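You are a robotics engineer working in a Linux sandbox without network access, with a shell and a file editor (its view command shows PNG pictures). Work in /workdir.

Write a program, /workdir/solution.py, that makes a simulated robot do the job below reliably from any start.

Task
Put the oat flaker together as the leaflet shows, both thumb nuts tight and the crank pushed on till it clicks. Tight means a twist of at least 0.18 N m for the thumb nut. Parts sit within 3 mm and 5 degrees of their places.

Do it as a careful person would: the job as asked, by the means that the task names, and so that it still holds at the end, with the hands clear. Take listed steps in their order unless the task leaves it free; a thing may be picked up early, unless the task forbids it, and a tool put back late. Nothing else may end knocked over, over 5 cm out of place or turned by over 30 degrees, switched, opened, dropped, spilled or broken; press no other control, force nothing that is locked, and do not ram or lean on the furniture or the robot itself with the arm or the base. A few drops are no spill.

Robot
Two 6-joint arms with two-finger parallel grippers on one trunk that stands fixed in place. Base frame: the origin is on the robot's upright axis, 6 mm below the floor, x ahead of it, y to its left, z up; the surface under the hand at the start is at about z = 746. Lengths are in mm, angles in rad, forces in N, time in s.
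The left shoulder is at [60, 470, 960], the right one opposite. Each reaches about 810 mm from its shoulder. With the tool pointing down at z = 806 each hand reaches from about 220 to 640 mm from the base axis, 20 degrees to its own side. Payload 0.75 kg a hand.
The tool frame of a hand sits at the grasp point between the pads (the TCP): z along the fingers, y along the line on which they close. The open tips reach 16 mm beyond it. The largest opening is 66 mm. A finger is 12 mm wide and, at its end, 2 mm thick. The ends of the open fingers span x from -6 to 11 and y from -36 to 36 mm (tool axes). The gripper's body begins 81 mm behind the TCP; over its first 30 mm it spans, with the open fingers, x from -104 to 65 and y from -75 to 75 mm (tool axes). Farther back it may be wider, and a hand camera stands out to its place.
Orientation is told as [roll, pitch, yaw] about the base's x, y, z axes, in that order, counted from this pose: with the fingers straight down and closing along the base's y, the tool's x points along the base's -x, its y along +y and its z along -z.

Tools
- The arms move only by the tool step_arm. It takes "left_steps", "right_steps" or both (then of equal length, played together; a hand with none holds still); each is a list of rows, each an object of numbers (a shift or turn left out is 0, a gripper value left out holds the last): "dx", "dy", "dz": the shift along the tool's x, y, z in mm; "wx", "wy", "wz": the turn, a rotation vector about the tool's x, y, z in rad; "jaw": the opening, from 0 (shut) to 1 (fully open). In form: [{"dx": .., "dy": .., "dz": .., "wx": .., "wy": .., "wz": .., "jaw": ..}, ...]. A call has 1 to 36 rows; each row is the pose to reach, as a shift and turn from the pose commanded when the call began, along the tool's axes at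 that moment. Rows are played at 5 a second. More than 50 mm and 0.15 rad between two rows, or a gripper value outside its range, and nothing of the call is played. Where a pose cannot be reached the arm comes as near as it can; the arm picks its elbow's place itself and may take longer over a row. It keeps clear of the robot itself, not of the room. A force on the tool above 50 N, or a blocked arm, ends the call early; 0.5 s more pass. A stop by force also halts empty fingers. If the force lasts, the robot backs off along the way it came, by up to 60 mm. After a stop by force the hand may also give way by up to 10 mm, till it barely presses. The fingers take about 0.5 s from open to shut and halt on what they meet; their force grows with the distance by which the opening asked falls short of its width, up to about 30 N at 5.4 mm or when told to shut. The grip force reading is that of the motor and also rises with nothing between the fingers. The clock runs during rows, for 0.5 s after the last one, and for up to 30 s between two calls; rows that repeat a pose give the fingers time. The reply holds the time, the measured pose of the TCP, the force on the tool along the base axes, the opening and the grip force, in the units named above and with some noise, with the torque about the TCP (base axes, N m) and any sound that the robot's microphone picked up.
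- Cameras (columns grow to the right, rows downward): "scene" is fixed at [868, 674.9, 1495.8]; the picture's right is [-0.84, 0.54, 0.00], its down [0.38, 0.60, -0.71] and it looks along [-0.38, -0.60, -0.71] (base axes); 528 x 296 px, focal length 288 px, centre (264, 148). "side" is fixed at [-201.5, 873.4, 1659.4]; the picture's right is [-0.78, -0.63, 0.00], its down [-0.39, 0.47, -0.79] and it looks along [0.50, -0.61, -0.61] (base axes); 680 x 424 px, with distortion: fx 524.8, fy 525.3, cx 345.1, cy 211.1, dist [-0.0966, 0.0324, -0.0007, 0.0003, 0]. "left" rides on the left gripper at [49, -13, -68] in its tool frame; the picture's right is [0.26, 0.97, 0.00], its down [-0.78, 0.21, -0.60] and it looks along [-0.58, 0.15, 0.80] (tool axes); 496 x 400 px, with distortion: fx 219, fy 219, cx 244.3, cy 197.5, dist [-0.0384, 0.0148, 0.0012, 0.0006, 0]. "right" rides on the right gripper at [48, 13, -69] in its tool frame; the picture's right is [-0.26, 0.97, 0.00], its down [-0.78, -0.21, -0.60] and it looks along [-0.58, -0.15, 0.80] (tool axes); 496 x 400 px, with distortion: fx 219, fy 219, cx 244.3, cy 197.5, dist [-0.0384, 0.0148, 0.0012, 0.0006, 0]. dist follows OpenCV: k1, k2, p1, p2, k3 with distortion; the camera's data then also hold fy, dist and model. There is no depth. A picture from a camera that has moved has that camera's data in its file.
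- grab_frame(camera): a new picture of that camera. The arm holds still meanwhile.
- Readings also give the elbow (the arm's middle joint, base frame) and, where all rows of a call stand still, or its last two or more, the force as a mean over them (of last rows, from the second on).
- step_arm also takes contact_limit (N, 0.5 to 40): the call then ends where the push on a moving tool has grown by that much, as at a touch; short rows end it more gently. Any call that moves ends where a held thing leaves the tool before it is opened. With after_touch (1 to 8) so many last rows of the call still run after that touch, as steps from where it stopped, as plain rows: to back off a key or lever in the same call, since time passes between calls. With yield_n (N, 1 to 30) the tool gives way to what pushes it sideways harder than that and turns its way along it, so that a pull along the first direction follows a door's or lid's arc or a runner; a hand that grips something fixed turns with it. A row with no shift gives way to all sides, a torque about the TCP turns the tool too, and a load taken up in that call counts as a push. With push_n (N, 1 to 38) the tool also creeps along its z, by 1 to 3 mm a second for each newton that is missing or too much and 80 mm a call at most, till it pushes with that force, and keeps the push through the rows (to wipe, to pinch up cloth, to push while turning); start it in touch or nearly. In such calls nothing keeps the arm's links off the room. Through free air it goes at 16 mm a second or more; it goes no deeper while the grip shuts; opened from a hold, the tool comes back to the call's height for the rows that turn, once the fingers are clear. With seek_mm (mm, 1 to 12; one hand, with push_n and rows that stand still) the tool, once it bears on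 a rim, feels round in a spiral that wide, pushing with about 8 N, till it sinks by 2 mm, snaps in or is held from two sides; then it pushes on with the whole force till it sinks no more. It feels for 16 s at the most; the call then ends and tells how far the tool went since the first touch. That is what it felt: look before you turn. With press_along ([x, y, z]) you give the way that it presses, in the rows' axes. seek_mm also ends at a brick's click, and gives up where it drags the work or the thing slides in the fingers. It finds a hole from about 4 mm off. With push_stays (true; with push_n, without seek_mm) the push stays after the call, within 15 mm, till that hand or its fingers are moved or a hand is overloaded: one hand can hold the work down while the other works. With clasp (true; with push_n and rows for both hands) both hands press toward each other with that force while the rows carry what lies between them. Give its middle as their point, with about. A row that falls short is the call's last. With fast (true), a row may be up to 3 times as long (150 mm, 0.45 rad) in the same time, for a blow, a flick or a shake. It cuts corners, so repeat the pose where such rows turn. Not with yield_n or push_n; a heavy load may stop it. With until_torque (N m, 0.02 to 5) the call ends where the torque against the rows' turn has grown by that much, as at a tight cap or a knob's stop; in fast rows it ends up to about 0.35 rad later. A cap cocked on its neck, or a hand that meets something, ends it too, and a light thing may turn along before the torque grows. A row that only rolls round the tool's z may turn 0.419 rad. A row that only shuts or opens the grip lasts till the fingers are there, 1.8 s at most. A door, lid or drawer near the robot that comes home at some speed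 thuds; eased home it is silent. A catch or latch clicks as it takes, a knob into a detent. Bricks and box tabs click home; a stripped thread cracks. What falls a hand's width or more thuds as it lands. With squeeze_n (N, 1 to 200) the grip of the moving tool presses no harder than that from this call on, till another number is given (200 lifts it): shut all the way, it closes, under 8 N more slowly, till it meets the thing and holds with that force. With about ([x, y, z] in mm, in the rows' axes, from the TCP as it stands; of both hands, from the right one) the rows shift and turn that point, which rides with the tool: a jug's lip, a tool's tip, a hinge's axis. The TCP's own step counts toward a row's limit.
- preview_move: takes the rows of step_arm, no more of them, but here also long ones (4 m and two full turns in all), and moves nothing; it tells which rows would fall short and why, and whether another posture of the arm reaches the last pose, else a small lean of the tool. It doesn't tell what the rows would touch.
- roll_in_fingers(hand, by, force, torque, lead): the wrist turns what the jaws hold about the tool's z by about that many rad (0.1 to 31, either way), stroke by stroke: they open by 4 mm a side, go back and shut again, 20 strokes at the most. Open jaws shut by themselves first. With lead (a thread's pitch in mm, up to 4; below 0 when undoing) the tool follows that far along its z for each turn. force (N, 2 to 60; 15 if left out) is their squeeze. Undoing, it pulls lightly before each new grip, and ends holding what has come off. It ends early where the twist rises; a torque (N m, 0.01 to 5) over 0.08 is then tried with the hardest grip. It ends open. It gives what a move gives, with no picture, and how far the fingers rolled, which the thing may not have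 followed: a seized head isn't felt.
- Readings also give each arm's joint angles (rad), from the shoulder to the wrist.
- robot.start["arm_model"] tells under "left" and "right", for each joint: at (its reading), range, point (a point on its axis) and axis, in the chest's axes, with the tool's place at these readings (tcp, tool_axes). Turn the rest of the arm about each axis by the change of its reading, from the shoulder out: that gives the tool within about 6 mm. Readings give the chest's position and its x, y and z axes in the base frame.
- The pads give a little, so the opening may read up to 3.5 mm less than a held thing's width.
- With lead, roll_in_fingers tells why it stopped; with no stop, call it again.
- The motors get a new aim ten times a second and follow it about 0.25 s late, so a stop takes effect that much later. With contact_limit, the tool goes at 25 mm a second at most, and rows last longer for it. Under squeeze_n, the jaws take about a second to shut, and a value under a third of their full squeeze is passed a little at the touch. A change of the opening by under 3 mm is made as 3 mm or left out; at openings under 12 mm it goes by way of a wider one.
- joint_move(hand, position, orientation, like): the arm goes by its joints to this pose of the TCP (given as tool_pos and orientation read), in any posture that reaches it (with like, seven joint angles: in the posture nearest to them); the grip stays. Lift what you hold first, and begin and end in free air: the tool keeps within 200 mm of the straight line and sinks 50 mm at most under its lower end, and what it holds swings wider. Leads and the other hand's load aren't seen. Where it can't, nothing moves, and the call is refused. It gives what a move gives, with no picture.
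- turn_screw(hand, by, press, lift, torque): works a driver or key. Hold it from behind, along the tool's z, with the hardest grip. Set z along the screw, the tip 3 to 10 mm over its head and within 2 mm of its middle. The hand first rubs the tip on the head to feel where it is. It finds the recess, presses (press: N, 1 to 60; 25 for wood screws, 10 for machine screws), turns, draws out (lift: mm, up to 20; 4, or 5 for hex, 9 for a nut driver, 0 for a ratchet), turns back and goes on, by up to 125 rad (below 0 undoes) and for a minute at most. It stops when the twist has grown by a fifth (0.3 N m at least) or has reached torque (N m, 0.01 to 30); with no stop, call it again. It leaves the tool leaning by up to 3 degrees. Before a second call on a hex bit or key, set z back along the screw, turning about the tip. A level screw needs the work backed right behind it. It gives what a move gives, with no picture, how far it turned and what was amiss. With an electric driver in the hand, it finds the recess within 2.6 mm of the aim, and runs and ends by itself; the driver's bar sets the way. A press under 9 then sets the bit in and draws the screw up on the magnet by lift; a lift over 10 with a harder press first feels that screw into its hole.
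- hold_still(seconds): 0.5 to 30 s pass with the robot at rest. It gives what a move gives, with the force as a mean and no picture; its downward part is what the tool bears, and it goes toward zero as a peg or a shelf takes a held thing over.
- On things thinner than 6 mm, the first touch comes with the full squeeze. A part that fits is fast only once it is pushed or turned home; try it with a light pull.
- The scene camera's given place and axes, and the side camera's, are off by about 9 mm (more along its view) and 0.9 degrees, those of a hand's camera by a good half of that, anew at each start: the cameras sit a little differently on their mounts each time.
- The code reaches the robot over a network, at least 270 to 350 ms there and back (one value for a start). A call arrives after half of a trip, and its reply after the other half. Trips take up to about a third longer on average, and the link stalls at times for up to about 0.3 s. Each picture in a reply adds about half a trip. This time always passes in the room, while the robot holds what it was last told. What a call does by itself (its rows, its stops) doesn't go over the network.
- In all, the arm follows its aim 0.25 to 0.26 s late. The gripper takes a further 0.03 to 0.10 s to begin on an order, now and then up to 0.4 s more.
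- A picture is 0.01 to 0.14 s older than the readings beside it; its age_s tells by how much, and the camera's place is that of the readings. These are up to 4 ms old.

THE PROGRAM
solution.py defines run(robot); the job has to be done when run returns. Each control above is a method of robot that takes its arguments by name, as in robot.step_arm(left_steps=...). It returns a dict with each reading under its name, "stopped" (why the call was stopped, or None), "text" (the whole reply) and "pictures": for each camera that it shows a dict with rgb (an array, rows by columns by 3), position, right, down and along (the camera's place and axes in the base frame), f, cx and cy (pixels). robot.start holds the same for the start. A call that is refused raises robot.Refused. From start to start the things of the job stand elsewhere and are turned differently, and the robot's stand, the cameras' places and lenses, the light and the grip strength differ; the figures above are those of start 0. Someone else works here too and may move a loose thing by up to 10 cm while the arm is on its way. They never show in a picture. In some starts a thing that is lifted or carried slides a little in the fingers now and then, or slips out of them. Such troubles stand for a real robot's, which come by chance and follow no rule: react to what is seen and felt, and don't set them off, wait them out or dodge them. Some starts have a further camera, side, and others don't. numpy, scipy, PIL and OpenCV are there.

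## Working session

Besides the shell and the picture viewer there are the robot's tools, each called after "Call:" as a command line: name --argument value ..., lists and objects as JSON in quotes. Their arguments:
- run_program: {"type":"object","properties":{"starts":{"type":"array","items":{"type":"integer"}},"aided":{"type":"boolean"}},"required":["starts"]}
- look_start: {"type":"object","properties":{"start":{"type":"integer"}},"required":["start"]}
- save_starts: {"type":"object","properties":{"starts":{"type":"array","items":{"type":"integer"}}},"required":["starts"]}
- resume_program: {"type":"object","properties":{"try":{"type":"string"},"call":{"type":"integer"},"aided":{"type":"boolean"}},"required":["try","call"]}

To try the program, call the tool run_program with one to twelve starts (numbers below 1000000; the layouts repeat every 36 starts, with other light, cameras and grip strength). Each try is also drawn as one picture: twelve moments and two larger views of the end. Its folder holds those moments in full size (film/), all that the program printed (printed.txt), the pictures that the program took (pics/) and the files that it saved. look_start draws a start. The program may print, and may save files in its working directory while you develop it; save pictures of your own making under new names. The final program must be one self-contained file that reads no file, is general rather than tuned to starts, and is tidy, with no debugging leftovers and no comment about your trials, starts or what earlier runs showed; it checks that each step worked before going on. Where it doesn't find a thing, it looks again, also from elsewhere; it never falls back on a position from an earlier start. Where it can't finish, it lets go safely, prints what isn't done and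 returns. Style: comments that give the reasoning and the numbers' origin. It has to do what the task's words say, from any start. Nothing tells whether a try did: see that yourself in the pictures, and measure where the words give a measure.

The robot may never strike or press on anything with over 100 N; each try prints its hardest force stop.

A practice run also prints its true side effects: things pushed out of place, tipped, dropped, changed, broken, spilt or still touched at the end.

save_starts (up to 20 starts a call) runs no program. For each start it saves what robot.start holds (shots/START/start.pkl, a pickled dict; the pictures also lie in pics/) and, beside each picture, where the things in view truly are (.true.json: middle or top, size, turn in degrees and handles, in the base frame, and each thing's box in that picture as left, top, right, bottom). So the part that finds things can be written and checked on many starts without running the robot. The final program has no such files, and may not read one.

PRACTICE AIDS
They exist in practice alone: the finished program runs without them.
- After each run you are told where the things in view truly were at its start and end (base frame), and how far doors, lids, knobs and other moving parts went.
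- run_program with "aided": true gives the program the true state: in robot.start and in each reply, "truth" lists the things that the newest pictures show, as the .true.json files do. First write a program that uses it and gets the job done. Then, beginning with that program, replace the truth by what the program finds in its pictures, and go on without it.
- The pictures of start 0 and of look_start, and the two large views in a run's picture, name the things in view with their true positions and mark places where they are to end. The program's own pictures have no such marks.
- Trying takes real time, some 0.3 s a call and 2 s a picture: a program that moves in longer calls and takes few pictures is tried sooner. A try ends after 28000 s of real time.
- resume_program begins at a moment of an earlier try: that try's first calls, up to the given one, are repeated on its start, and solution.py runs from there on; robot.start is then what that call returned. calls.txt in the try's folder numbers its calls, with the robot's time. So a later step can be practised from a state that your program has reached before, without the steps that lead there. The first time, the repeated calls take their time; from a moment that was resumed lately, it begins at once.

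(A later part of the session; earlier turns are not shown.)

```bash
cd /workdir; cat src/d_links.py src/h_room.py src/i_arm.py
```

```text
# ---------------------------------------------------------------- the arms' geometry

# Link lengths and joint ranges as robot.start["arm_model"] gives them.  The joints are waist,
# shoulder, elbow, forearm roll, wrist pitch and tool roll, all signed as on the right arm.
SHOULDER = {"left": np.array([60., 470, 960]), "right": np.array([60., -470, 960])}
UPPER_ARM, FOREARM, HAND = np.array([59.55, 0, 300]), 300.0, 199.7
LOWEST = np.array([-3.05, -1.81, .04, -3.05, -1.83, -3.05])
HIGHEST = np.array([3.05, 1.22, 3.10, 3.05, 2.19, 3.05])
FINGERS_DOWN = np.diag([-1., 1, -1])
TOOL_IN_WRIST = np.array([[0, 0, 1.], [0, 1, 0], [-1, 0, 0]])
# Where the hand cameras' pictures say they sit in the tool frame.
MOUNT = {"left": pose([48.85, -11.85, -69.35], rot([-.5435, -.418, 1.2634])),
         "right": pose([47.17, 13.45, -69.8], rot([-.4485, -.5817, 1.7585]))}


def chain(hand, q):
    """The tool's pose, and each joint's axis and a point on it."""
    waist = rot(q[0] * Z)
    elbow = SHOULDER[hand] + waist @ rot(q[1] * Y) @ UPPER_ARM
    fore = waist @ rot((q[1] + q[2] - math.pi / 2) * Y)
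    wrist = elbow + FOREARM * fore[:, 0]
    rolled = fore @ rot(q[3] * X)
    last = rolled @ rot(q[4] * Y) @ rot(q[5] * X)
    axes = np.array([Z, waist[:, 1], waist[:, 1], fore[:, 0], rolled[:, 1], last[:, 0]])
    points = np.array([SHOULDER[hand], SHOULDER[hand], elbow, wrist, wrist, wrist])
    return pose(wrist + HAND * last[:, 0], last @ TOOL_IN_WRIST), axes, points


def tool_at(hand, q):
    return chain(hand, q)[0]


def jacobian(hand, q):
    T, axes, points = chain(hand, q)
    return np.r_[np.cross(axes, T[:3, 3] - points).T, axes.T]


def joints_for(hand, T):
    """Joint angles for one pose or many, elbow up and wrist pitched down; NaN where out of reach."""
    T = np.asarray(T)
    w = T[..., :3, 3] - HAND * T[..., :3, 2] - SHOULDER[hand]
    upper, lean = np.linalg.norm(UPPER_ARM), math.atan2(UPPER_ARM[0], UPPER_ARM[2])
    c = ((w * w).sum(-1) - upper ** 2 - FOREARM ** 2) / (2 * upper * FOREARM)
    bend = np.arccos(np.where(np.abs(c) <= 1, c, np.nan))
    waist = np.arctan2(w[..., 1], w[..., 0])
    shoulder = (np.arctan2(np.hypot(w[..., 0], w[..., 1]), w[..., 2]) - lean
                - np.arctan2(FOREARM * np.sin(bend), upper + FOREARM * np.cos(bend)))
    dip = shoulder + bend + lean - math.pi / 2
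    fore = np.stack([np.cos(waist) * np.cos(dip), np.sin(waist) * np.cos(dip), -np.sin(dip)], -1)
    side = np.stack([-np.sin(waist), np.cos(waist), 0 * waist], -1)
    M = np.stack([fore, side, np.cross(fore, side)], -2) @ T[..., :3, :3] @ TOOL_IN_WRIST.T
    return np.stack([waist, shoulder, bend + lean, np.arctan2(M[..., 1, 0], -M[..., 2, 0]),
                     np.arccos(np.clip(M[..., 0, 0], -1, 1)), np.arctan2(M[..., 0, 1], M[..., 0, 2])], -1)


def weight_torques(hand, q, load=0.0):
    """The torque (N m) of the links' weight and a held load (kg) about each joint.

    The masses are rough ones for an arm of this class; only the proportions matter,
    as the give per N m is estimated.
    """
    T, axes, points = chain(hand, q)
    masses = [(.8, (points[1] + points[2]) / 2, 2), (.85, (points[2] + points[3]) / 2, 3),
              (.75, points[3] + 90 * T[:3, 2], 5), (load, T[:3, 3], 5)]
    torque = np.zeros(6)
    for mass, centre, last in masses:
        torque[:last] += (np.cross(centre - points, -.00981 * mass * Z) * axes).sum(1)[:last]
    return torque


def leaning(heading, tilt, roll=0.0):
    """The tool's axes when its fingers point down and, by `tilt`, toward the heading."""
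    return rot(heading * Z) @ rot(-tilt * Y) @ FINGERS_DOWN @ rot(roll * Z)


# ---------------------------------------------------------------- keeping clear

# Seen from the flaker's base, which stands square to the table: the table top, the wall some
# 590 mm to the right, and the leaflet, whose foot is 150 to 200 mm behind and which leans back.
FURNITURE = (Shape().box((-900, 900), (-900, 1200), (-200, -BASE_HIGH))
             .box((-900, 900), (-900, -555), (-200, 900))
             .solid([(x, y, z) for y in (-305, 280) for x, z in ((158, -24), (265, 270), (500, 270), (500, -24))])
             .done(500))
PARKED = {hand: pose((340, 376 * SIDE[hand], 1070), FINGERS_DOWN) for hand in HANDS}
LIMB = 38.0  # the radius of forearm and elbow


def apart(a, poses, size, b, T, other_size, cap):
    """How far shape a, in each of the poses, stays from shape b at T; at most `cap`."""
    result = np.full(len(poses), float(cap))
    near = (np.linalg.norm(carry(poses, a.middle[None] * size)[:, 0] - carry(T, b.middle * other_size), axis=1)
            < a.radius * size + b.radius * other_size + cap)
    if near.any():
        within = inv(T) @ poses[near]
        result[near] = b.nearest(carry(within, a.bones * size) / other_size, cap)
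        if b not in (FURNITURE, DECK):
            result[near] = np.minimum(result[near], a.nearest(carry(inv(within), b.bones * other_size) / size, cap))
    return result


def forearm(hand, tools):
    """Points from the wrist to the elbow, for each tool pose."""
    q = joints_for(hand, tools)
    out = UPPER_ARM[0] * np.cos(q[:, 1]) + UPPER_ARM[2] * np.sin(q[:, 1])
    up = UPPER_ARM[2] * np.cos(q[:, 1]) - UPPER_ARM[0] * np.sin(q[:, 1])
    elbow = SHOULDER[hand] + np.c_[out * np.cos(q[:, 0]), out * np.sin(q[:, 0]), up]
    wrist = tools[:, :3, 3] - HAND * tools[:, :3, 2]
    return wrist[:, None] + np.linspace(0, 1, 9)[:, None] * (elbow - wrist)[:, None]


def strain(hand, tools, slack=False):
    """How awkward each tool pose is for that arm: 0 is easy, and infinity out of the question."""
    q = joints_for(hand, tools)
    room = np.minimum(q - LOWEST, HIGHEST - q)
    # At 0.2 rad the elbow is straight and at 0 the wrist is; near there small moves take large turns.
    # An upper arm that leans back puts the elbow out toward the wall.
    least = np.stack([q[..., 2] - .46, q[..., 4] - .17, room[..., 3:].min(-1) - .1, q[..., 1] + .4,
                      2 * room[..., 1] - .13], -1)
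    cost = (np.clip(1 - least / [.45, .35, .3, .3, .3], 0, None) ** 2 * [2, 1.5, 1, 1, 1]).sum(-1) + .1 * q[..., 3] ** 2
    return np.where((least > -.06 * slack).all(-1), cost, np.inf)


class Room:
    """Tells how much room a hand and its load have."""

    def __init__(self, belief):
        self.belief = belief
        self.frame = None  # where the base stood at first
        self.unseen = 170.0  # while parts are sought, all up to this height over the table counts as taken

    @property
    def table(self):
        return self.frame[2, 3] - BASE_HIGH * self.belief.size

    @staticmethod
    def hand_shapes(opening):
        """Each with its pose in the tool frame and a margin: the palm's shape is known less well."""
        return [(FINGER, finger_pose(sign, opening), 0) for sign in (1, -1)] + [(PALM, np.eye(4), 4)]

    def things(self, but=()):
        """Each thing that stands in the room, as shape, pose and size."""
        found = [(b.shape, b.T, self.belief.size) for b in self.belief.bodies if b not in but and not b.hand]
        if self.frame is not None:
            found.append((FURNITURE, shifted(self.frame, BASE_HIGH * (1 - self.belief.size) * Z), 1))
        return found + [(DECK, np.eye(4), 1)]

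    def beside(self, tools, opening, things, cap):
        """The least gap between the gripper and these things, for each tool pose."""
        return np.min([np.full(len(tools), float(cap))] + [
            apart(shape, tools @ T, 1, *thing, cap + margin) - margin
            for shape, T, margin in self.hand_shapes(opening) for thing in things], 0)

    def clearance(self, hand, tools, opening, load=None, but=(), cap=20, alone=False):
        """The least gap about the whole arm and its load, for each tool pose; alone: with the other arm parked."""
        belief, tools, things = self.belief, np.reshape(tools, (-1, 4, 4)), self.things(but)
        there = PARKED[OTHER[hand]] if alone else belief.tool(OTHER[hand])
        # the other hand's place is less sure than that of the things, and it sways
        neighbours = [(shape, there @ T, 1) for shape, T, _ in self.hand_shapes(belief.jaws[OTHER[hand]])]
        gaps = [self.beside(tools, opening, things, cap), self.beside(tools, opening, neighbours, cap + 12) - 12]
        if load:
            gaps += [apart(load.shape, tools @ load.T, belief.size, *thing, cap) for thing in things + neighbours]
        own, others = forearm(hand, tools), forearm(OTHER[hand], there[None])[0]
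        palms = carry(tools, PALM.bones[::5])
        for a, b, thick in ((own, others, 2 * LIMB), (palms, others, LIMB), (own, carry(there, PALM.bones[::5]), LIMB)):
            gaps.append(np.linalg.norm(a[:, :, None] - b, axis=-1).min((1, 2)) - thick - 20)
        gaps += [shape.nearest(carry(inv(T), own) / size, LIMB + cap) - LIMB for shape, T, size in things]
        if self.unseen and self.frame is not None:
            lowest = np.minimum(palms[..., 2].min(1), carry(tools, [(0, 36, 16), (0, -36, 16)])[..., 2].min(1))
            gaps.append(lowest - self.table - self.unseen)
        return np.nan_to_num(np.min(gaps, 0), nan=-99)

    def free(self, shape, T, but=(), cap=20):
        """The gap about a part at T, lifted a little off what it stands on."""
        return min(apart(shape, shifted(T, 3 * Z)[None], self.belief.size, *thing, cap)[0]
                   for thing in self.things(but) if thing[0] is not FURNITURE)


# ---------------------------------------------------------------- moving and looking

class Arm:
    """One arm with its camera.  It is told true poses and works out what to command.

    Rows count from the commanded pose, so that is tracked in `aim`, as joint angles.  A joint
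    rests off its aim by its sag under weight, and trails it by its friction, which grows with
    the load; both are made up for, and what is left is learnt for each way of turning.
    """

    SAG = np.array([0, 2.85, 3.3, 8, 5, 0]) / 1000  # rad for each N m
    DRAG = np.array([4.2, 3, 1.5, 3.5, 2, 8]) / 1000
    DRAG_PER_TORQUE = np.array([0, 1.5, 2.2, 5, 5, 0]) / 1000
    TRUST = np.array([.5, .6, .5, .2, .2, .15])  # the wrist's joints stop at random within 4 mrad

    def __init__(self, robot, belief, room, hand):
        self.robot, self.belief, self.room, self.hand = robot, belief, room, hand
        self.aim, self.sure, self.learnt = None, False, np.zeros((2, 6))
        self.opening = 66.0  # as asked for; the belief has it as read
        self.hold = 0.0  # the opening as read when the load was taken
        self.dropped, self.heard = None, ""

    @property
    def tool(self):
        return self.belief.tool(self.hand)

    @property
    def load(self):
        return self.belief.held(self.hand)

    @property
    def width(self):
        return self.belief.jaws[self.hand]

    @property
    def joints(self):
        q = self.belief.q[self.hand]
        return q + self.belief.error(self.hand, q)

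    def note(self, reply):
        """The tool's pose is read more finely than the joints are, so their angles are worked out from it."""
        for hand, sign in zip(HANDS, (-1, 1)):
            rough = np.delete(reply[hand + "_joint angles"], 2) * [sign, 1, 1, sign, 1, sign]
            R = Rotation.from_euler("xyz", reply[hand + "_orientation"]).as_matrix() @ FINGERS_DOWN
            q = joints_for(hand, pose(reply[hand + "_tool_pos"], R))
            self.belief.moved(hand, q if np.abs(q - rough).max() < .02 else rough)
            self.belief.jaws[hand] = reply[hand + "_gripper_width"]
        self.heard += "".join(line for line in reply["text"].splitlines() if line.startswith("heard"))
        return reply

    def jump(self, q):
        """Goes to these joint readings with a joint move, after which the commanded pose is known exactly."""
        T, sign = tool_at(self.hand, q), -1 if self.hand == "left" else 1
        with contextlib.suppress(self.robot.Refused):
            self.note(self.robot.joint_move(
                hand=self.hand, like=np.insert(q * [sign, 1, 1, sign, 1, sign], 2, 0).tolist(), position=T[:3, 3].tolist(),
                orientation=Rotation.from_matrix(T[:3, :3] @ FINGERS_DOWN).as_euler("xyz").tolist()))
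            self.aim, self.sure = q.copy(), True

    def aims_for(self, path):
        """The aims that take the joints along a path of true angles, and the way each turns last."""
        hand, before, aims = self.hand, self.belief.q[self.hand], []
        for i, true in enumerate(path):
            q = true - self.belief.error(hand, true)
            torque = self.belief.torques(hand, true)
            drag = self.DRAG + self.DRAG_PER_TORQUE * np.abs(torque)
            low, high = -self.SAG * torque - drag + self.learnt[0], -self.SAG * torque + drag + self.learnt[1]
            if i == 0:
                way = np.clip(2 * (self.aim - before - low) / np.maximum(high - low, .002) - 1, -1, 1)
            way = np.clip(way + (q - before) / .0015, -1, 1)
            aims.append(q + low + (high - low) * (way + 1) / 2)
            before = q
        return aims, way

    def rows(self, aims):
        back = inv(tool_at(self.hand, self.aim))
        steps = [gap(back @ tool_at(self.hand, q), np.eye(4)).tolist() for q in aims]
        return [dict(zip(("dx", "dy", "dz", "wx", "wy", "wz"), step), jaw=self.opening / 66) for step in steps]

    def play(self, moves, **options):
        """One call of the robot; `moves` has the aims for this arm, or for both."""
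        rows = {arm.hand + "_steps": arm.rows(aims) for arm, aims in moves.items()}
        try:
            reply = self.note(self.robot.step_arm(**rows, **options))
        except self.robot.Refused as refusal:
            raise NoWay(f"the {self.hand} arm's move was refused: {refusal}") from refusal
        stopped = reply["stopped"] or "out of reach" * ("out of reach" in reply["text"])
        for arm, aims in moves.items():
            arm.aim, arm.sure = (self.belief.q[arm.hand].copy(), False) if stopped else (aims[-1], arm.sure)
        if self.load and ("left the tool" in stopped or self.width < min(2, self.hold - 3)):
            self.lose()
        if stopped:
            raise Stopped(f"the {self.hand} arm stopped: {stopped}")
        return reply

    def lose(self):
        self.dropped = self.load
        self.belief.release(self.dropped, (3, 3, 3, .1, .1, .1))
        raise Trouble(f"the {self.dropped.kind} has left the fingers")

    def send(self, aims):
        """Plays aims as rows; steps that are too long for a row are split."""
        split, before = [], self.aim
        for aim in aims:
            step = gap(tool_at(self.hand, aim), tool_at(self.hand, before))
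            parts = max(1, math.ceil(np.linalg.norm(step[:3]) / 47), math.ceil(np.linalg.norm(step[3:]) / .14))
            split += [before + (aim - before) * (i + 1) / parts for i in range(parts)]
            before = aim
        return [self.play({self: split[first:first + 36]}) for first in range(0, len(split), 36)][-1]

    def follow(self, path, speed, free=True, rest=0, wait=0):
        """Goes along true joint angles at about `speed` mm a row, after `wait` still rows and before `rest` more."""
        path = np.array([self.joints] + list(path))
        tools = [tool_at(self.hand, q) for q in path]
        steps = np.array([gap(b, a) for a, b in zip(tools, tools[1:])])
        rows = np.maximum.reduce([np.linalg.norm(steps[:, :3], axis=1) / speed,
                                  np.linalg.norm(steps[:, 3:], axis=1) / np.minimum(.13, speed / 150),
                                  np.abs(np.diff(path, axis=0)).max(1) / .2]) + 1e-6
        along = np.r_[0, np.cumsum(rows)]
        count = math.ceil(along[-1] + min(2, along[-1]))
        pace = np.minimum(np.minimum(np.arange(count) + 1, count - np.arange(count)) / 3, 1)
        marks = np.cumsum(pace) / pace.sum() * along[-1]
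        aims, way = self.aims_for(np.stack([np.interp(marks, along, column) for column in path.T], 1))
        reply = self.send([self.aim] * wait + aims + aims[-1:] * rest)
        if free and not self.sure:
            self.aim = self.aim + np.clip(self.joints - path[-1], -.05, .05) * .8
        elif free:
            miss = np.clip(path[-1] - self.joints, -.008, .008) * self.TRUST
            self.learnt = np.clip(self.learnt + miss * np.array([way < -.9, way > .9]), -.02, .02)
        return reply

    def path_through(self, poses):
        """Joint angles for poses that lie close together, or None where the arm can't follow them."""
        path = joints_for(self.hand, poses)
        fine = (path[1:] > LOWEST + [0, 0, .33, .02, 0, .02]).all() and (path[1:] < HIGHEST - .02).all()
        return path if fine and np.abs(np.diff(path, axis=0)).max(initial=0) < .5 else None

    def slide(self, T, speed=12, free=True, rest=0):
        """Goes straight to a true pose."""
        d = gap(T, self.tool)
        count = 2 + int(np.linalg.norm(d[:3]) / 12 + np.linalg.norm(d[3:]) / .08)
        path = self.path_through([nudge(self.tool, d * t) for t in np.linspace(0, 1, count)])
        if path is None:
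            raise NoWay(f"the {self.hand} arm can't go straight there")
        self.follow(path[1:], speed, free, rest)

    def approach(self, T, tolerance, across=0 * Z):
        """Slides to a pose in free air, and again while it is further off than that, the way `across` aside."""
        for _ in range(3):
            self.slide(T, 6, rest=1)
            miss = gap(T, self.tool)
            if self.load:
                miss = gap(T @ self.load.T, self.tool @ self.load.T)
            if np.linalg.norm(miss[:3] - .7 * (miss[:3] @ across) * across) < tolerance:
                return

    def withdraw(self):
        """Takes the empty hand back and up from what it has been at, as far as the arm allows."""
        for back in (withdrawn(self.tool, 55), self.tool @ pose(-45 * Z), withdrawn(self.tool, 25)):
            with contextlib.suppress(NoWay):
                return self.slide(back, 6, free=False)
        raise NoWay(f"the {self.hand} hand can't draw back")

    def ascent(self, T, height):
        """The way up from T, drawn in toward the shoulder where the arm would be too near its full length."""
        poses, wrist = [], T[:3, 3] - HAND * T[:3, 2] - SHOULDER[self.hand]
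        for h in np.linspace(0, height, 2 + int(height / 12)):
            level_reach = math.sqrt(max(max(600 ** 2, wrist @ wrist) - (wrist[2] + h) ** 2, 1))
            poses.append(shifted(T, h * Z - unit(wrist * [1, 1, 0]) * max(0, np.hypot(*wrist[:2]) - level_reach)))
        return self.path_through(poses)

    def gaps(self, path, cap=20):
        opening = max(self.width, self.opening)
        return self.room.clearance(self.hand, [tool_at(self.hand, q) for q in path], opening, self.load, cap=cap)

    def arches(self, T):
        """Ways up, across and down to T, the lower first; then the same after a step back from the other arm."""
        # things may have been moved since they were seen, so an empty hand crosses above them all
        far = self.room.frame is not None and not self.load and np.linalg.norm(gap(T, self.tool)[:2]) > 80
        least = self.room.table + 175 if far else -np.inf
        for aside in (0 * X, SIDE[self.hand] * 90 * Y - 20 * X, -70 * self.tool[:3, 2], SIDE[self.hand] * 60 * Y - 70 * X):
            start = shifted(self.tool, aside)
            higher = max(start[2, 3], T[2, 3])
            back = self.path_through([shifted(self.tool, t * aside) for t in np.linspace(0, 1, 1 + 6 * aside.any())])
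            for lift, top in [(0, least), (30, least)] + [(30, max(higher + h, least)) for h in (0, 40, 90, 150, 220)]:
                up, down = (self.ascent(E, max(lift, top - E[2, 3])) for E in (start, T))
                if back is not None and up is not None and down is not None:
                    count = 2 + int(np.abs((up[-1] - down[-1]) * [650, 600, 500, 200, 220, 120]).sum() / 25)
                    yield np.r_[back[1:], up[1:], np.linspace(up[-1], down[-1], count)[1:-1], down[::-1]]

    def route(self, T):
        """The first way to T that keeps 20 mm clear, or else the clearest; and its gaps."""
        ends, ways = self.gaps([self.joints, joints_for(self.hand, T)]), []
        for path in self.arches(T):
            # near its ends the way need be no clearer than the ends are
            places, gaps = np.array([tool_at(self.hand, q)[:3, 3] for q in path]), self.gaps(path)
            away = np.linalg.norm(places[:, None] - [self.tool[:3, 3], T[:3, 3]], axis=2)
            spare = (gaps - np.minimum((ends - 1 + .15 * away).min(1), 20)).min()
            if spare >= 0:
                return path, gaps
            if (gaps > np.minimum((np.minimum(ends, 3) - 1.5 + .02 * away).min(1), 6)).all():
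                ways.append((spare, path, gaps))
            if len(ways) == 7:
                break
        if not ways:
            raise NoWay(f"the {self.hand} arm finds no clear way")
        return max(ways, key=lambda way: way[0])[1:]

    def travel(self, T):
        """The arm trails its aim and so cuts corners; it goes the slower the less room there is."""
        path, gaps = self.route(T)
        self.follow(path, np.interp(gaps, (3, 20), (6, 28 if self.load else 42)), rest=1)
        if not self.sure and self.gaps([self.joints], 30)[0] >= 30:
            self.jump(self.aim)

    def grip(self, opening):
        """Sets the opening and waits for the fingers."""
        self.opening = float(np.clip(opening, 0, 66))
        self.send([self.aim] * 3)

    def look(self):
        pic = Picture(self.robot.grab_frame(camera=self.hand)["pictures"][self.hand])
        # the picture's own pose is the finest reading of the joints
        q = joints_for(self.hand, pic.told @ inv(MOUNT[self.hand]))
        if np.abs(q - self.belief.q[self.hand]).max() < .02:
            self.belief.moved(self.hand, q)
        return pic

    def facing(self, point, R, distance, above=25 * DEG):
        """The tool pose with axes R whose camera has the point `above` its axis, clear of the fingers."""
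        ray = MOUNT[self.hand][:3, :3] @ [0, -math.sin(above), math.cos(above)]
        return pose(point - R @ (MOUNT[self.hand][:3, 3] + distance * ray), R)

    def heading(self, point):
        return math.atan2(*(point - SHOULDER[self.hand])[1::-1])

    def view(self, point, distance, turn=0.0, tilt=0.0, roll=0.0, toll=None):
        """Goes where the camera sees the point, as nearly as may be from the side and distance asked.

        `toll` gives a further cost for each place of the camera.
        """
        options, self.opening = [], self.opening if self.load else 66.0
        for swing, lean, far in itertools.product((0, -.3, .3, -.6, .6, -1, 1), np.arange(-20, 101, 15) * DEG,
                                                  (1, 1.15, 1.35, 1.6, 2, 2.5)):
            T = self.facing(point, leaning(self.heading(point) + turn + swing, lean, roll), distance * far)
            options.append((abs(swing) + 1.5 * abs(lean - tilt) + 3 * (far - 1), T))
        costs, tools = (np.array(column) for column in zip(*options))
        costs += .5 * strain(self.hand, tools)
        if toll:
            costs[np.isfinite(costs)] += [toll(T @ MOUNT[self.hand]) for T in tools[np.isfinite(costs)]]
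        for i in np.argsort(costs)[:100]:
            if np.isfinite(costs[i]) and self.gaps([joints_for(self.hand, tools[i])], 25)[0] >= 25:
                with contextlib.suppress(NoWay):
                    return self.travel(tools[i])
        raise NoWay(f"the {self.hand} camera finds no place to look from")

    def park(self):
        if np.linalg.norm(gap(self.tool, PARKED[self.hand])[:3]) > 50:
            self.travel(PARKED[self.hand])
```

```bash
cd /workdir; cat src/j_scout.py src/k_plan.py
```

```text
# ---------------------------------------------------------------- seeing the work

# On which side of the base each kind of part is laid out, and how many there are.
KIT = {"side": ("left", 2), "plate": ("left", 1), "cup": ("left", 1), "clamp": ("left", 2), "block": ("left", 2),
       "nut": ("left", 2), "brush": ("left", 1), "lid": ("right", 1), "hopper": ("right", 1),
       "long roller": ("right", 1), "short roller": ("right", 1), "crank": ("right", 1)}


class Scout:
    """Finds the base, the trays and the parts, and keeps the belief about them fresh."""

    def __init__(self, belief, room, arms):
        self.belief, self.room, self.arms = belief, room, arms
        self.base, self.seated = None, dict.fromkeys(HANDS, 0)
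        self.lost_at, self.strayed = None, False  # where something was last missed, and whether the base was

    def of_kind(self, *kinds):
        return [body for body in self.belief.bodies if body.kind in kinds]

    @property
    def trays(self):
        return self.of_kind("left tray", "right tray")

    @property
    def flaker(self):
        return [self.base] + [body for body in self.belief.bodies if body.fitted]

    @property
    def loose(self):
        return [body for body in self.of_kind(*KIT) if not body.fitted and not body.hand]

    def lacks(self, kind):
        return len(self.of_kind(kind)) < KIT[kind][1]

    def on_base(self, point):
        return carry(self.base.T, np.multiply(point, self.belief.size))

    def floor_under(self, points):
        """The height of the tray's floor or the table under each point."""
        height = np.full(len(points), self.on_base(-BASE_HIGH * Z)[2])
        for tray in self.trays:
            inside = (np.abs(carry(inv(tray.T), points)[:, :2]) < TRAY * self.belief.size).all(1)
            height[inside] += TRAY_FLOOR * self.belief.size
        return height

    def check_seat(self, arm, pic):
        """The open fingers in the picture tell how the camera sits on the hand."""
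        belief, hand = self.belief, arm.hand
        if self.seated[hand] < 3 and arm.width > 65.5:
            M, H = belief.sight(hand, arm.tool, belief.tool_rows(hand), sized=False)
            match = Match(pic, open_fingers(), M, 1.0, H @ belief.P @ H.T + belief.FLOOR / 4, tries=8)
            if match.share > .6 and match.surprise < 5:
                belief.accept(match, M, H, 1.0)
                self.seated[hand] += 1

    def refresh(self, arm, pic, body, extra=None):
        """Takes in a body if the picture shows it about where it is expected.

        Gives True if so, False if it is plainly not there, and None if the picture can't tell.
        """
        match, usual = self.belief.match(arm.hand, pic, body, extra), LOOKS[body.kind][2]
        if match.share > .7 * usual and match.length > 45 and match.seen > .2 and match.surprise < 5:
            if extra is not None:
                self.belief.loosen(body, extra)
            self.belief.take(arm.hand, body, match)
            return True
        return False if match.seen > .6 and match.length > 60 and match.all_round < .5 * usual else None

    def track_flaker(self, arm, pic):
        """The base stands loose, so where it isn't as expected it may have slid, with all that is on it."""
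        slid = (7, 7, .1, .001, .001, .07)
        match = self.belief.match(arm.hand, pic, self.base, slid, tries=8)
        if match.share > .55 and match.all_round > .45 and match.seen > .35 and match.surprise < 5:
            self.belief.jolt(self.flaker, slid)
            self.belief.take(arm.hand, self.base, match)
            return True
        return False

    def find_flaker(self, arm):
        """Seeks the base from above, up to 140 mm from where it was."""
        belief, start = self.belief, self.base.T
        for turn, tilt in ((0, 20), (-.7, 25), (.5, 10), (-.3, 40)):
            for view in self.outlook(arm, self.base.T[:3, 3], 380, turn, tilt, bare=True):
                rough = view.guesses("base", np.eye(4), spots_about(start, (140, 140), 7),
                                     yaw_of(start) + np.arange(-54, 55, 6) * DEG, np.ones_like(view.colour["warm"]))
                for T in distinct(self.base.shape, rough, 8) + [start]:
                    motion = T @ inv(self.base.T)
                    for body in self.flaker:
                        body.T = motion @ body.T
                    if self.track_flaker(arm, view.pic):
                        self.strayed = False
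                        return
        raise Trouble("the base is not to be seen")

    def glance(self, arm):
        """A picture, with the camera's place checked against the base and the sides on it."""
        pic = arm.look()
        self.check_seat(arm, pic)
        there = self.refresh(arm, pic, self.base)
        if not there and not self.track_flaker(arm, pic) and there is False:
            self.strayed = True
        for body in self.flaker:
            if body.kind in ("side", "plate"):
                self.refresh(arm, pic, body)
        return pic

    def review(self, arm, pic):
        """Checks the loose things near the camera, and forgets those that are gone."""
        eye = self.belief.camera(arm.hand)[:3, 3]
        for body in sorted(self.trays + self.loose, key=lambda b: -b.shape.radius):
            if np.linalg.norm(body.T[:3, 3] - eye) < 300 + body.shape.radius:
                if self.refresh(arm, pic, body) is False and not self.refresh(arm, pic, body, (7, 7, 3, .05, .05, .2)):
                    self.forget(body)

    def confirm(self):
        if self.lost_at is not None or self.strayed:
            raise Trouble("things are not where they were")

    def forget(self, body):
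        self.lost_at = self.belief.where(body)[:3, 3]
        self.belief.bodies.remove(body)

    def find_base(self):
        arm, belief = self.arms["right"], self.belief
        for x, y in ((380, -80), (420, -10), (330, -190), (300, -60), (450, -150)):
            arm.travel(pose((x, y, 1070), leaning(.3, 20 * DEG)))
            pic = arm.look()
            self.check_seat(arm, pic)
            view = View(belief, "right", pic)
            # the table is at about 746, give or take the robot's stand and the uncorrected arm
            rough = view.guesses("base", np.eye(4), spots_about(pose((490, -60, 760)), (200, 240), 8),
                                 np.arange(-24, 25, 6) * DEG, view.unexplained())
            P = np.diag(np.square((12, 12, 20, .05, .05, .06)))
            matches = [view.match(SHAPES["base"], T, P) for T in distinct(SHAPES["base"], rough, 6)]
            for match in sorted(matches, key=lambda m: -m.share):
                if match.share > .5 and match.seen > .6 and view.paint("base", match) > .6:
                    T = view.camera @ match.T
                    self.base = belief.add(Body("base", level(T[:3, 3], yaw_of(T))), (40, 40, 30, .0005, .0005, .15))
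                    belief.take("right", self.base, match)
                    self.room.frame = self.base.T
                    return
        raise Trouble("the base is not to be seen")

    def calibrate(self, arm):
        """Views of the base from several sides tell the joints' zero errors apart from the base's place."""
        inward, good, self.room.unseen = -SIDE[arm.hand], 0, 170
        for turn, tilt, roll in ((0, 25, 0), (.7, 5, 0), (-.8, 35, 0), (-.2, 55, 1.3), (.3, 45, -1), (-.4, 15, .5),
                                 (0, 40, 0), (.5, 25, 0)):
            arm.view(self.on_base((0, 0, 40)), 215, turn * inward, tilt * DEG, roll * inward)
            pic = arm.look()
            self.check_seat(arm, pic)
            match = self.belief.match(arm.hand, pic, self.base, tries=4 if good > 1 else 12)
            if match.share > .52 and match.seen > .5:
                self.belief.take(arm.hand, self.base, match)
                self.room.frame = self.base.T
                good += 1
            if good >= 5:
                return
        if good < 3:
            raise Trouble(f"the {arm.hand} camera can't make out the base")

    def green_oblong(self, views, side):
        """The tray's pose on that side of the base that covers most green and least bare table, and how much."""
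        step, half = 5, 90
        centre = self.room.frame @ pose((60, side * 500, -BASE_HIGH))
        spots = spots_about(centre, (step * half,) * 2, step) + TRAY_FLOOR * Z
        votes, voters = np.zeros(len(spots)), np.full(len(spots), 1e-3)
        for view in views:
            points = carry(view.back, spots)
            shown = view.shows(points, view.robot)
            votes += shown * view.lookup(view.colour["green"] - .7 * view.colour["pale"], points)
            voters += shown
        plan, best = (votes / voters).reshape(2 * half + 1, -1).astype(np.float32), (-np.inf, None)
        box = tuple(round(length * self.belief.size / step) for length in 2 * TRAY[::-1])
        for degrees in range(-88, 90, 2):
            askew = cv2.warpAffine(plan, cv2.getRotationMatrix2D((half, half), -degrees, 1), plan.shape)
            _, most, _, (v, u) = cv2.minMaxLoc(cv2.blur(askew, box, borderType=cv2.BORDER_CONSTANT))
            if most > best[0]:
                best = most, centre @ level(0 * Z, degrees * DEG) @ pose(step * np.array([u - half, v - half, 0]))
        return best

    def seek_tray(self, views, hand):
        """Takes in that side's tray if the views bear it out; gives where it most likely is."""
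        kind = hand + " tray"
        if self.of_kind(kind):
            return self.of_kind(kind)[0].T
        cover, T = self.green_oblong(views, SIDE[hand])
        sighting = Sighting(kind, T, (6, 6, 1.5, .004, .004, .03), views)
        if cover > .3 and sighting.merit > .55:
            self.belief.add(Body(kind, sighting.T), (2, 2, 1, .003, .003, .008))
        return T if cover > .15 else self.room.frame @ pose((-30, SIDE[hand] * 320, -BASE_HIGH))

    def seek(self, views, kind, fallen):
        """Finds as many parts of a kind as are missing, on the table and the trays; gives the doubtful ones."""
        # small parts may stand aslant on a tray's rim
        shape, lean = SHAPES[kind], .2 if kind in ("nut", "cup") else .1 if fallen else .05
        spread, hunches = (4, 4, 3, lean, lean, .15), []
        for view in views[::-1]:
            if not self.lacks(kind):
                break
            if (kind, fallen) not in view.leads:
                under = level(view.camera[:3, 3] + 100 * view.camera[:3, 2])
                spots = spots_about(under, (340, 340), 4 if shape.radius < 40 else 6)
                # the cradles hold the rollers 4 mm above the floor
                spots[:, 2] = self.floor_under(spots) + 4 * ("roller" in kind)
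                spots = spots[carry(inv(self.room.frame), spots)[:, 0] > -240]
                free = view.unexplained()
                rough = [guess for rest, yaws in rests(kind, self.belief.size, fallen)
                         for guess in view.guesses(kind, rest, spots, yaws, free)]
                view.leads[kind, fallen] = [T for T in distinct(shape, rough, 8 if fallen else 5)
                                            if Sighting(kind, T, spread, [view]).merit > .3]
            order = sorted(views, key=lambda other: other is not view)
            sightings = [Sighting(kind, T, spread, order) for T in view.leads[kind, fallen]]
            for best in sorted(sightings, key=lambda s: -s.merit):
                if best.merit > .4 and self.lacks(kind) and self.room.free(shape, best.T, self.trays) > -3:
                    if best.merit > .72:
                        self.belief.add(Body(kind, best.T), (3, 3, 2, .05, .05, .05))
                    else:
                        hunches.append(best)
        return hunches

    def outlook(self, arm, point, distance, turn, tilt, bare=False):
        """A view of the point from above all that is not yet found, in a list; none if there is no way.

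        Unless it is `bare`, what is known is checked in it.
        """
        self.room.unseen = 50 + max([SHAPES[kind].high[2] for kind in filter(self.lacks, KIT)] + [210 * bare])
        try:
            arm.view(point, distance, yaw_of(self.room.frame) - arm.heading(point) + SIDE[arm.hand] * turn, tilt * DEG)
        except NoWay:
            return []
        finally:
            self.room.unseen = 0
        pic = arm.look() if bare else self.glance(arm)
        if not bare:
            self.review(arm, pic)
        return [View(self.belief, arm.hand, pic)]

    def survey(self, hand, kinds, near=None):
        """Looks about a point, or that side's tray, till no part of these kinds is missing; says if none is."""
        arm, views, inspected = self.arms[hand], [], []
        self.arms[OTHER[hand]].park()
        outlooks = [(-100, -70, -.3, 0), (-100, 100, .2, 0), (80, 100, .4, 10), (80, -70, -.4, 10), (-10, 10, .9, 25),
                    (-10, 10, -.8, 25), (-170, 10, 0, -10), (170, 10, 0, 15), (-20, -170, -.6, 5), (-20, 200, .6, 5)]
        if near is not None:
            outlooks = [(0, 0, -.4, 5), (0, 0, .6, 15)] + outlooks
        for i, (ahead, out, turn, tilt) in enumerate(outlooks):
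            tray = self.seek_tray(views if i >= 4 else [], hand)
            point = (tray[:3, 3] if near is None else near) + self.room.frame[:3, :3] @ [ahead, SIDE[hand] * out, 0]
            views = views[-5:] + self.outlook(arm, point, 300, turn, tilt)
            if i >= 3:
                self.seek_tray(views, hand)
            if i < 1 or i < 6 and not self.of_kind(hand + " tray"):
                continue
            fallen = near is not None or i >= 7
            hunches = [hunch for kind in kinds for hunch in self.seek(views, kind, fallen)]
            for hunch in sorted(hunches, key=lambda h: -h.merit):
                point = hunch.T[:3, 3]
                if (self.lacks(hunch.kind) and self.room.free(SHAPES[hunch.kind], hunch.T, self.trays) > -3
                        and len(inspected) < i + 2 and all(np.linalg.norm(point - p) > 25 for p in inspected)):
                    inspected.append(point)
                    close = self.outlook(arm, point, 190, -.5, 5) + self.outlook(arm, point, 190, .5, 15)
                    for kind in kinds:
                        self.seek(close, kind, fallen)
            if not any(map(self.lacks, kinds)):
                return True
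        return False

    def find_again(self):
        """Seeks what is missing: first where something was lost, then about the trays and the base."""
        places = [(KIT[kind][0], None) for kind in filter(self.lacks, KIT)][:1]
        if self.lost_at is not None and len(self.trays) == 2:
            places.insert(0, ("left" if self.lost_at[1] > 0 else "right", np.r_[self.lost_at[:2], self.room.table]))
        places += [(hand, self.on_base(-BASE_HIGH * Z)) for hand in HANDS] + [(hand, None) for hand in HANDS]
        for hand, near in places:
            if any(map(self.lacks, KIT)):
                self.survey(hand, list(filter(self.lacks, KIT)), near)
        self.lost_at = None

    def watch(self, arm, body):
        """Takes an idle arm's camera to where it best sees a part on the flaker, from its own side or the front."""
        T, size, camera = self.belief.where(body), self.belief.size, self.belief.camera(arm.hand)
        covers = [(shape, inv(camera @ U), scale) for shape, U, scale, _ in self.belief.covers(arm.hand, [body])]
        # what matters is the end of the part that goes in first
        points = body.shape.filling[np.argsort(np.linalg.norm(body.shape.filling, axis=1))[:40]]
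        points = carry(T, points * size)

        def toll(place):
            hidden = [shape.hides(carry(back, place[:3, 3]) / scale, carry(back, points) / scale)
                      for shape, back, scale in covers]
            return 5 * np.any(hidden, 0).mean()

        turn = yaw_of(self.base.T) - SIDE[arm.hand] * 65 * DEG - arm.heading(T[:3, 3])
        with contextlib.suppress(NoWay):
            arm.view(.8 * T[:3, 3] + .2 * self.base.T[:3, 3], 170 + body.shape.radius, turn, 45 * DEG, toll=toll)


# ---------------------------------------------------------------- choosing a grip

PAD = np.array([3.2, 0, 11])  # the middle of what grips, in the tool frame: the fingers touch near their tips
LIFT = 45  # clears the pegs and holders on the trays
# Where a part may be pinched: the point between the pads, the line on which they close, the
# width there, and what it costs beside the best place.
PINCHES = {
    "side": [((0, 0, 76), Y, 18, 0)], "nut": [((0, 0, 12), X, 25, 0), ((0, 0, 15), X, 25, 2)],
    "block": [((0, 0, 11), Y, 18, 0), ((0, 0, 15), Y, 18, 1), ((29, 0, 14), Y, 18, 4)],
    "clamp": [((0, 0, 10), Y, 18, 0), ((0, 0, 13), Y, 18, 1.5), ((24, 0, 11), Y, 18, 4)],
    "plate": [((0, y, 8.5), X, 53.8, y / 70) for y in (0, 30, 55)] + [((21.9, 0, 8.5), X, 10.8, 2.5)],
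    "cup": [((0, 0, 44), X, 55, 0), ((26, 0, 44), X, 3, .8)], "brush": [((0, 0, 66), X, 15, 0)],
    "long roller": [((0, -1, 0), X, 34, 0)], "short roller": [((0, 0, 0), X, 34, 0)],
    "hopper": [((46.6, 0, 76), X, 3, 0)], "lid": [((0, 0, 31), X, 24, 0)],
    "crank": [((0, -5.5, 0), rot(a * DEG * Y) @ Z, 21.6, abs(a) / 25) for a in (0, 15, -15, 30, -30)],
}


def grips_for(kind, size):
    """All ways of holding a kind of part: the tool's pose in the part's frame, the width and the cost."""
    found, part = [], (SHAPES[kind], np.eye(4), size)
    for point, axis, width, cost in PINCHES[kind]:
        first = Y if kind == "crank" else -Z
        # the wall of a hollow can only be reached from above its rim
        wall = width < 12
        leans = np.arange(-45, 46, 7.5) if wall else np.arange(-180, 180, 7.5)
        for lean, sign in itertools.product(leans * DEG, (1, -1)):
            z = rot(lean * axis) @ first
            R = np.c_[np.cross(sign * axis, z), sign * axis, z]
            G = pose(np.multiply(point, size) - R @ PAD, R)
            shapes = Room.hand_shapes(width * size + 6)[2 * wall:]
            if all(apart(shape, (G @ T)[None], 1, *part, 5)[0] > margin + .5 for shape, T, margin in shapes):
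                found.append((G, width * size, cost))
    return found


def withdrawn(tools, distance):
    """Tool poses drawn back and up, in the plane between the fingers."""
    y, z = tools[..., :3, 1], tools[..., :3, 2]
    back = tools.copy()
    back[..., :3, 3] += distance * unit(Z - y[..., 2:] * y - z)
    return back


class Stop:
    """A place where a part is taken up or set down, with the cost of each grip there for each hand.

    `poses` are the part's equivalent poses, `lift` is its straight way out and `spare` how much
    wider than the part the fingers open.  Room is checked only for grips that a plan would use.
    """

    def __init__(self, planner, poses, lift, spare, tolls=0.0):
        self.planner, self.poses, self.lift, self.spare = planner, poses, lift, spare
        self.tools = poses[None] @ planner.grips[:, None]
        down = -self.tools[..., 2, 2]
        fit = down > .25
        self.costs = np.full((2,) + down.shape, np.inf)
        self.checked = np.zeros(self.costs.shape, bool)
        for cost, hand in zip(self.costs, HANDS):
            # upright is steadiest
            cost[fit] = strain(hand, self.way(self.tools[fit]), planner.slack).max(0) + 1.5 * (1 - down[fit])
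            cost += planner.tolls[:, None] / 2 + tolls

    def way(self, tools):
        lifts = [np.pad(t * self.lift[:, None], ((0, 1), (3, 0))) for t in (0, .5, 1)]
        return np.array([tools + lift for lift in lifts] + [withdrawn(tools, 25), withdrawn(tools, 55)])

    def check(self, side, grip):
        """Adds the cost of tight room to that grip's best poses; says if there was any left to check."""
        costs, checked, planner = self.costs[side, grip], self.checked[side, grip], self.planner
        if checked[costs.argmin()] or costs.min() == np.inf:
            return False
        some = [i for i in np.argsort(costs) if np.isfinite(costs[i]) and not checked[i]][:6]
        tools = self.way(self.tools[grip, some]).reshape(-1, 4, 4)
        opening = min(66, planner.widths[grip] + self.spare)
        any_gap = planner.room.clearance(HANDS[side], tools, opening, but=[planner.body], cap=3, alone=True)
        loose_gap = planner.room.beside(tools, opening, planner.neighbours, 12)
        any_gap, loose_gap = (g.reshape(-1, len(some)).min(0) for g in (any_gap, loose_gap))
        tight = .25 * (3 - any_gap) ** 1.5 + 2.5 * (1 - loose_gap / 12) ** 2
        costs[some] += np.where(any_gap > -.5 - 2 * planner.slack, tight, np.inf)
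        checked[some] = True
        return True


class Planner:
    """Finds the hand and grip that take a part to its seat, if need be by way of spots on the table.

    For a part that is held there is only the grip it has, and the limits are taken less strictly.
    """

    REGRIP = 3.0  # the cost of setting a part down and taking it anew

    def __init__(self, scout, body):
        self.scout, self.room, self.body, self.size = scout, scout.room, body, scout.belief.size
        self.slack = bool(body.hand)
        grips = [(inv(body.T), scout.belief.jaws[body.hand], 0)] if body.hand else grips_for(body.kind, self.size)
        self.grips, self.widths, self.tolls = (np.array(column) for column in zip(*grips))
        self.neighbours = [(b.shape, b.T, self.size) for b in scout.loose if b is not body]

    def stop_at(self, T, skews=(0,), lift=LIFT * Z):
        poses = np.array([turned(nudge(T, np.r_[0, 0, 0, a * DEG * Z]), *SYMMETRY[self.body.kind]) for a in skews])
        return Stop(self, poses.reshape(-1, 4, 4), lift, 10, np.repeat(np.abs(skews) / 8, poses.shape[1]))

    def seat(self, step):
        stop = Stop(self, *step.ends(self.scout), 4)
        if step.kind == "crank":
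            stop.costs[HANDS.index("left")] = np.inf  # that hand has to hold against the push
        return stop

    def spots(self):
        """Free places on the table before the base, where both arms reach, and on the trays."""
        body, scout, found = self.body, self.scout, []
        ways = [way for way in rests(body.kind, self.size, True) if np.abs(way[0][2, :3]).max() > .99]
        fallen = np.abs(scout.belief.where(body)[2, :3] - ways[0][0][2, :3]).max() > .75
        points = carry(self.room.frame, [(-140, y, 0) for y in (0, 50, -50, 100, -100)]
                       + [(x, y, 0) for x in (-120, -40, 40) for y in (240, -240)])
        points[:, 2] = scout.floor_under(points)
        for point, (rest, yaws) in itertools.product(points, ways if fallen else ways[:1]):
            for yaw in np.arange(0, yaws[-1] + .01, 30 * DEG):
                T = level(point, yaw) @ rest
                if self.room.free(body.shape, T, [body] + scout.trays) > 12 and self.room.free(body.shape, T, [body]) > 1:
                    found.append(self.stop_at(T))
        return found

    @classmethod
    def cheapest(cls, start, spots, goal):
        """The cost and the legs (from, to, hand's number, grip) of the best way, as far as costs are known."""
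        holding, ways = start.costs.min(2), []
        there = np.array([spot.costs.min(2) for spot in spots])
        came, best = [], (np.inf, [])
        for _ in range(4 if spots else 1):
            total = holding + goal.costs.min(2)
            if total.min() < best[0]:
                grip, to, legs = np.unravel_index(total.argmin(), total.shape), goal, []
                for taken_at, put_with in zip(came[::-1], ways[::-1]):
                    legs.insert(0, (spots[taken_at[grip]], to, *grip))
                    to, grip = legs[0][0], np.unravel_index(put_with[taken_at[grip]], total.shape)
                best = total.min(), [(start, to, *grip)] + legs
            if spots:
                put = (holding + there).reshape(len(spots), -1)
                taken = there + put.min(1)[:, None, None] + cls.REGRIP
                ways.append(put.argmin(1))
                came.append(taken.argmin(0))
                holding = taken.min(0)
        return best

    def first_leg(self, step):
        """The first move on the cheapest way of a part that lies in the room."""
        # closing fingers turn a light bar square to themselves
        skews = (0, 8, -8, 16, -16, 24, -24) if self.body.kind in ("block", "clamp") else (0,)
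        goal, spots = self.seat(step), []
        start = self.stop_at(self.body.T, skews, goal.lift if step.near(self.scout, self.body.T) else LIFT * Z)
        while True:
            cost, legs = self.cheapest(start, spots, goal)
            if any(stop.check(side, grip) for *ends, side, grip in legs for stop in ends):
                continue
            if cost > self.REGRIP + .5 and not spots and (spots := self.spots()):
                continue
            if not legs:
                return None
            _, to, side, grip = legs[0]
            return Leg(cost, self.body, HANDS[side], start.tools[grip, start.costs[side, grip].argmin()],
                       self.grips[grip], self.widths[grip], start.lift, None if to is goal else to.poses[0])

    def best_pose(self, stops):
        """The easiest pose at any of these stops for the part that is held; None if there is none."""
        side = HANDS.index(self.body.hand)
        while stops:
            stop = min(stops, key=lambda s: s.costs[side, 0].min())
            if not stop.check(side, 0):
                costs = stop.costs[side, 0]
                return stop.poses[costs.argmin()] if costs.min() < np.inf else None
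        return None


# `tool` is where the hand takes the part, `grip` how it then holds it, and `spot` None if it goes to its seat.
Leg = collections.namedtuple("Leg", "cost body hand tool grip width lift spot")
```

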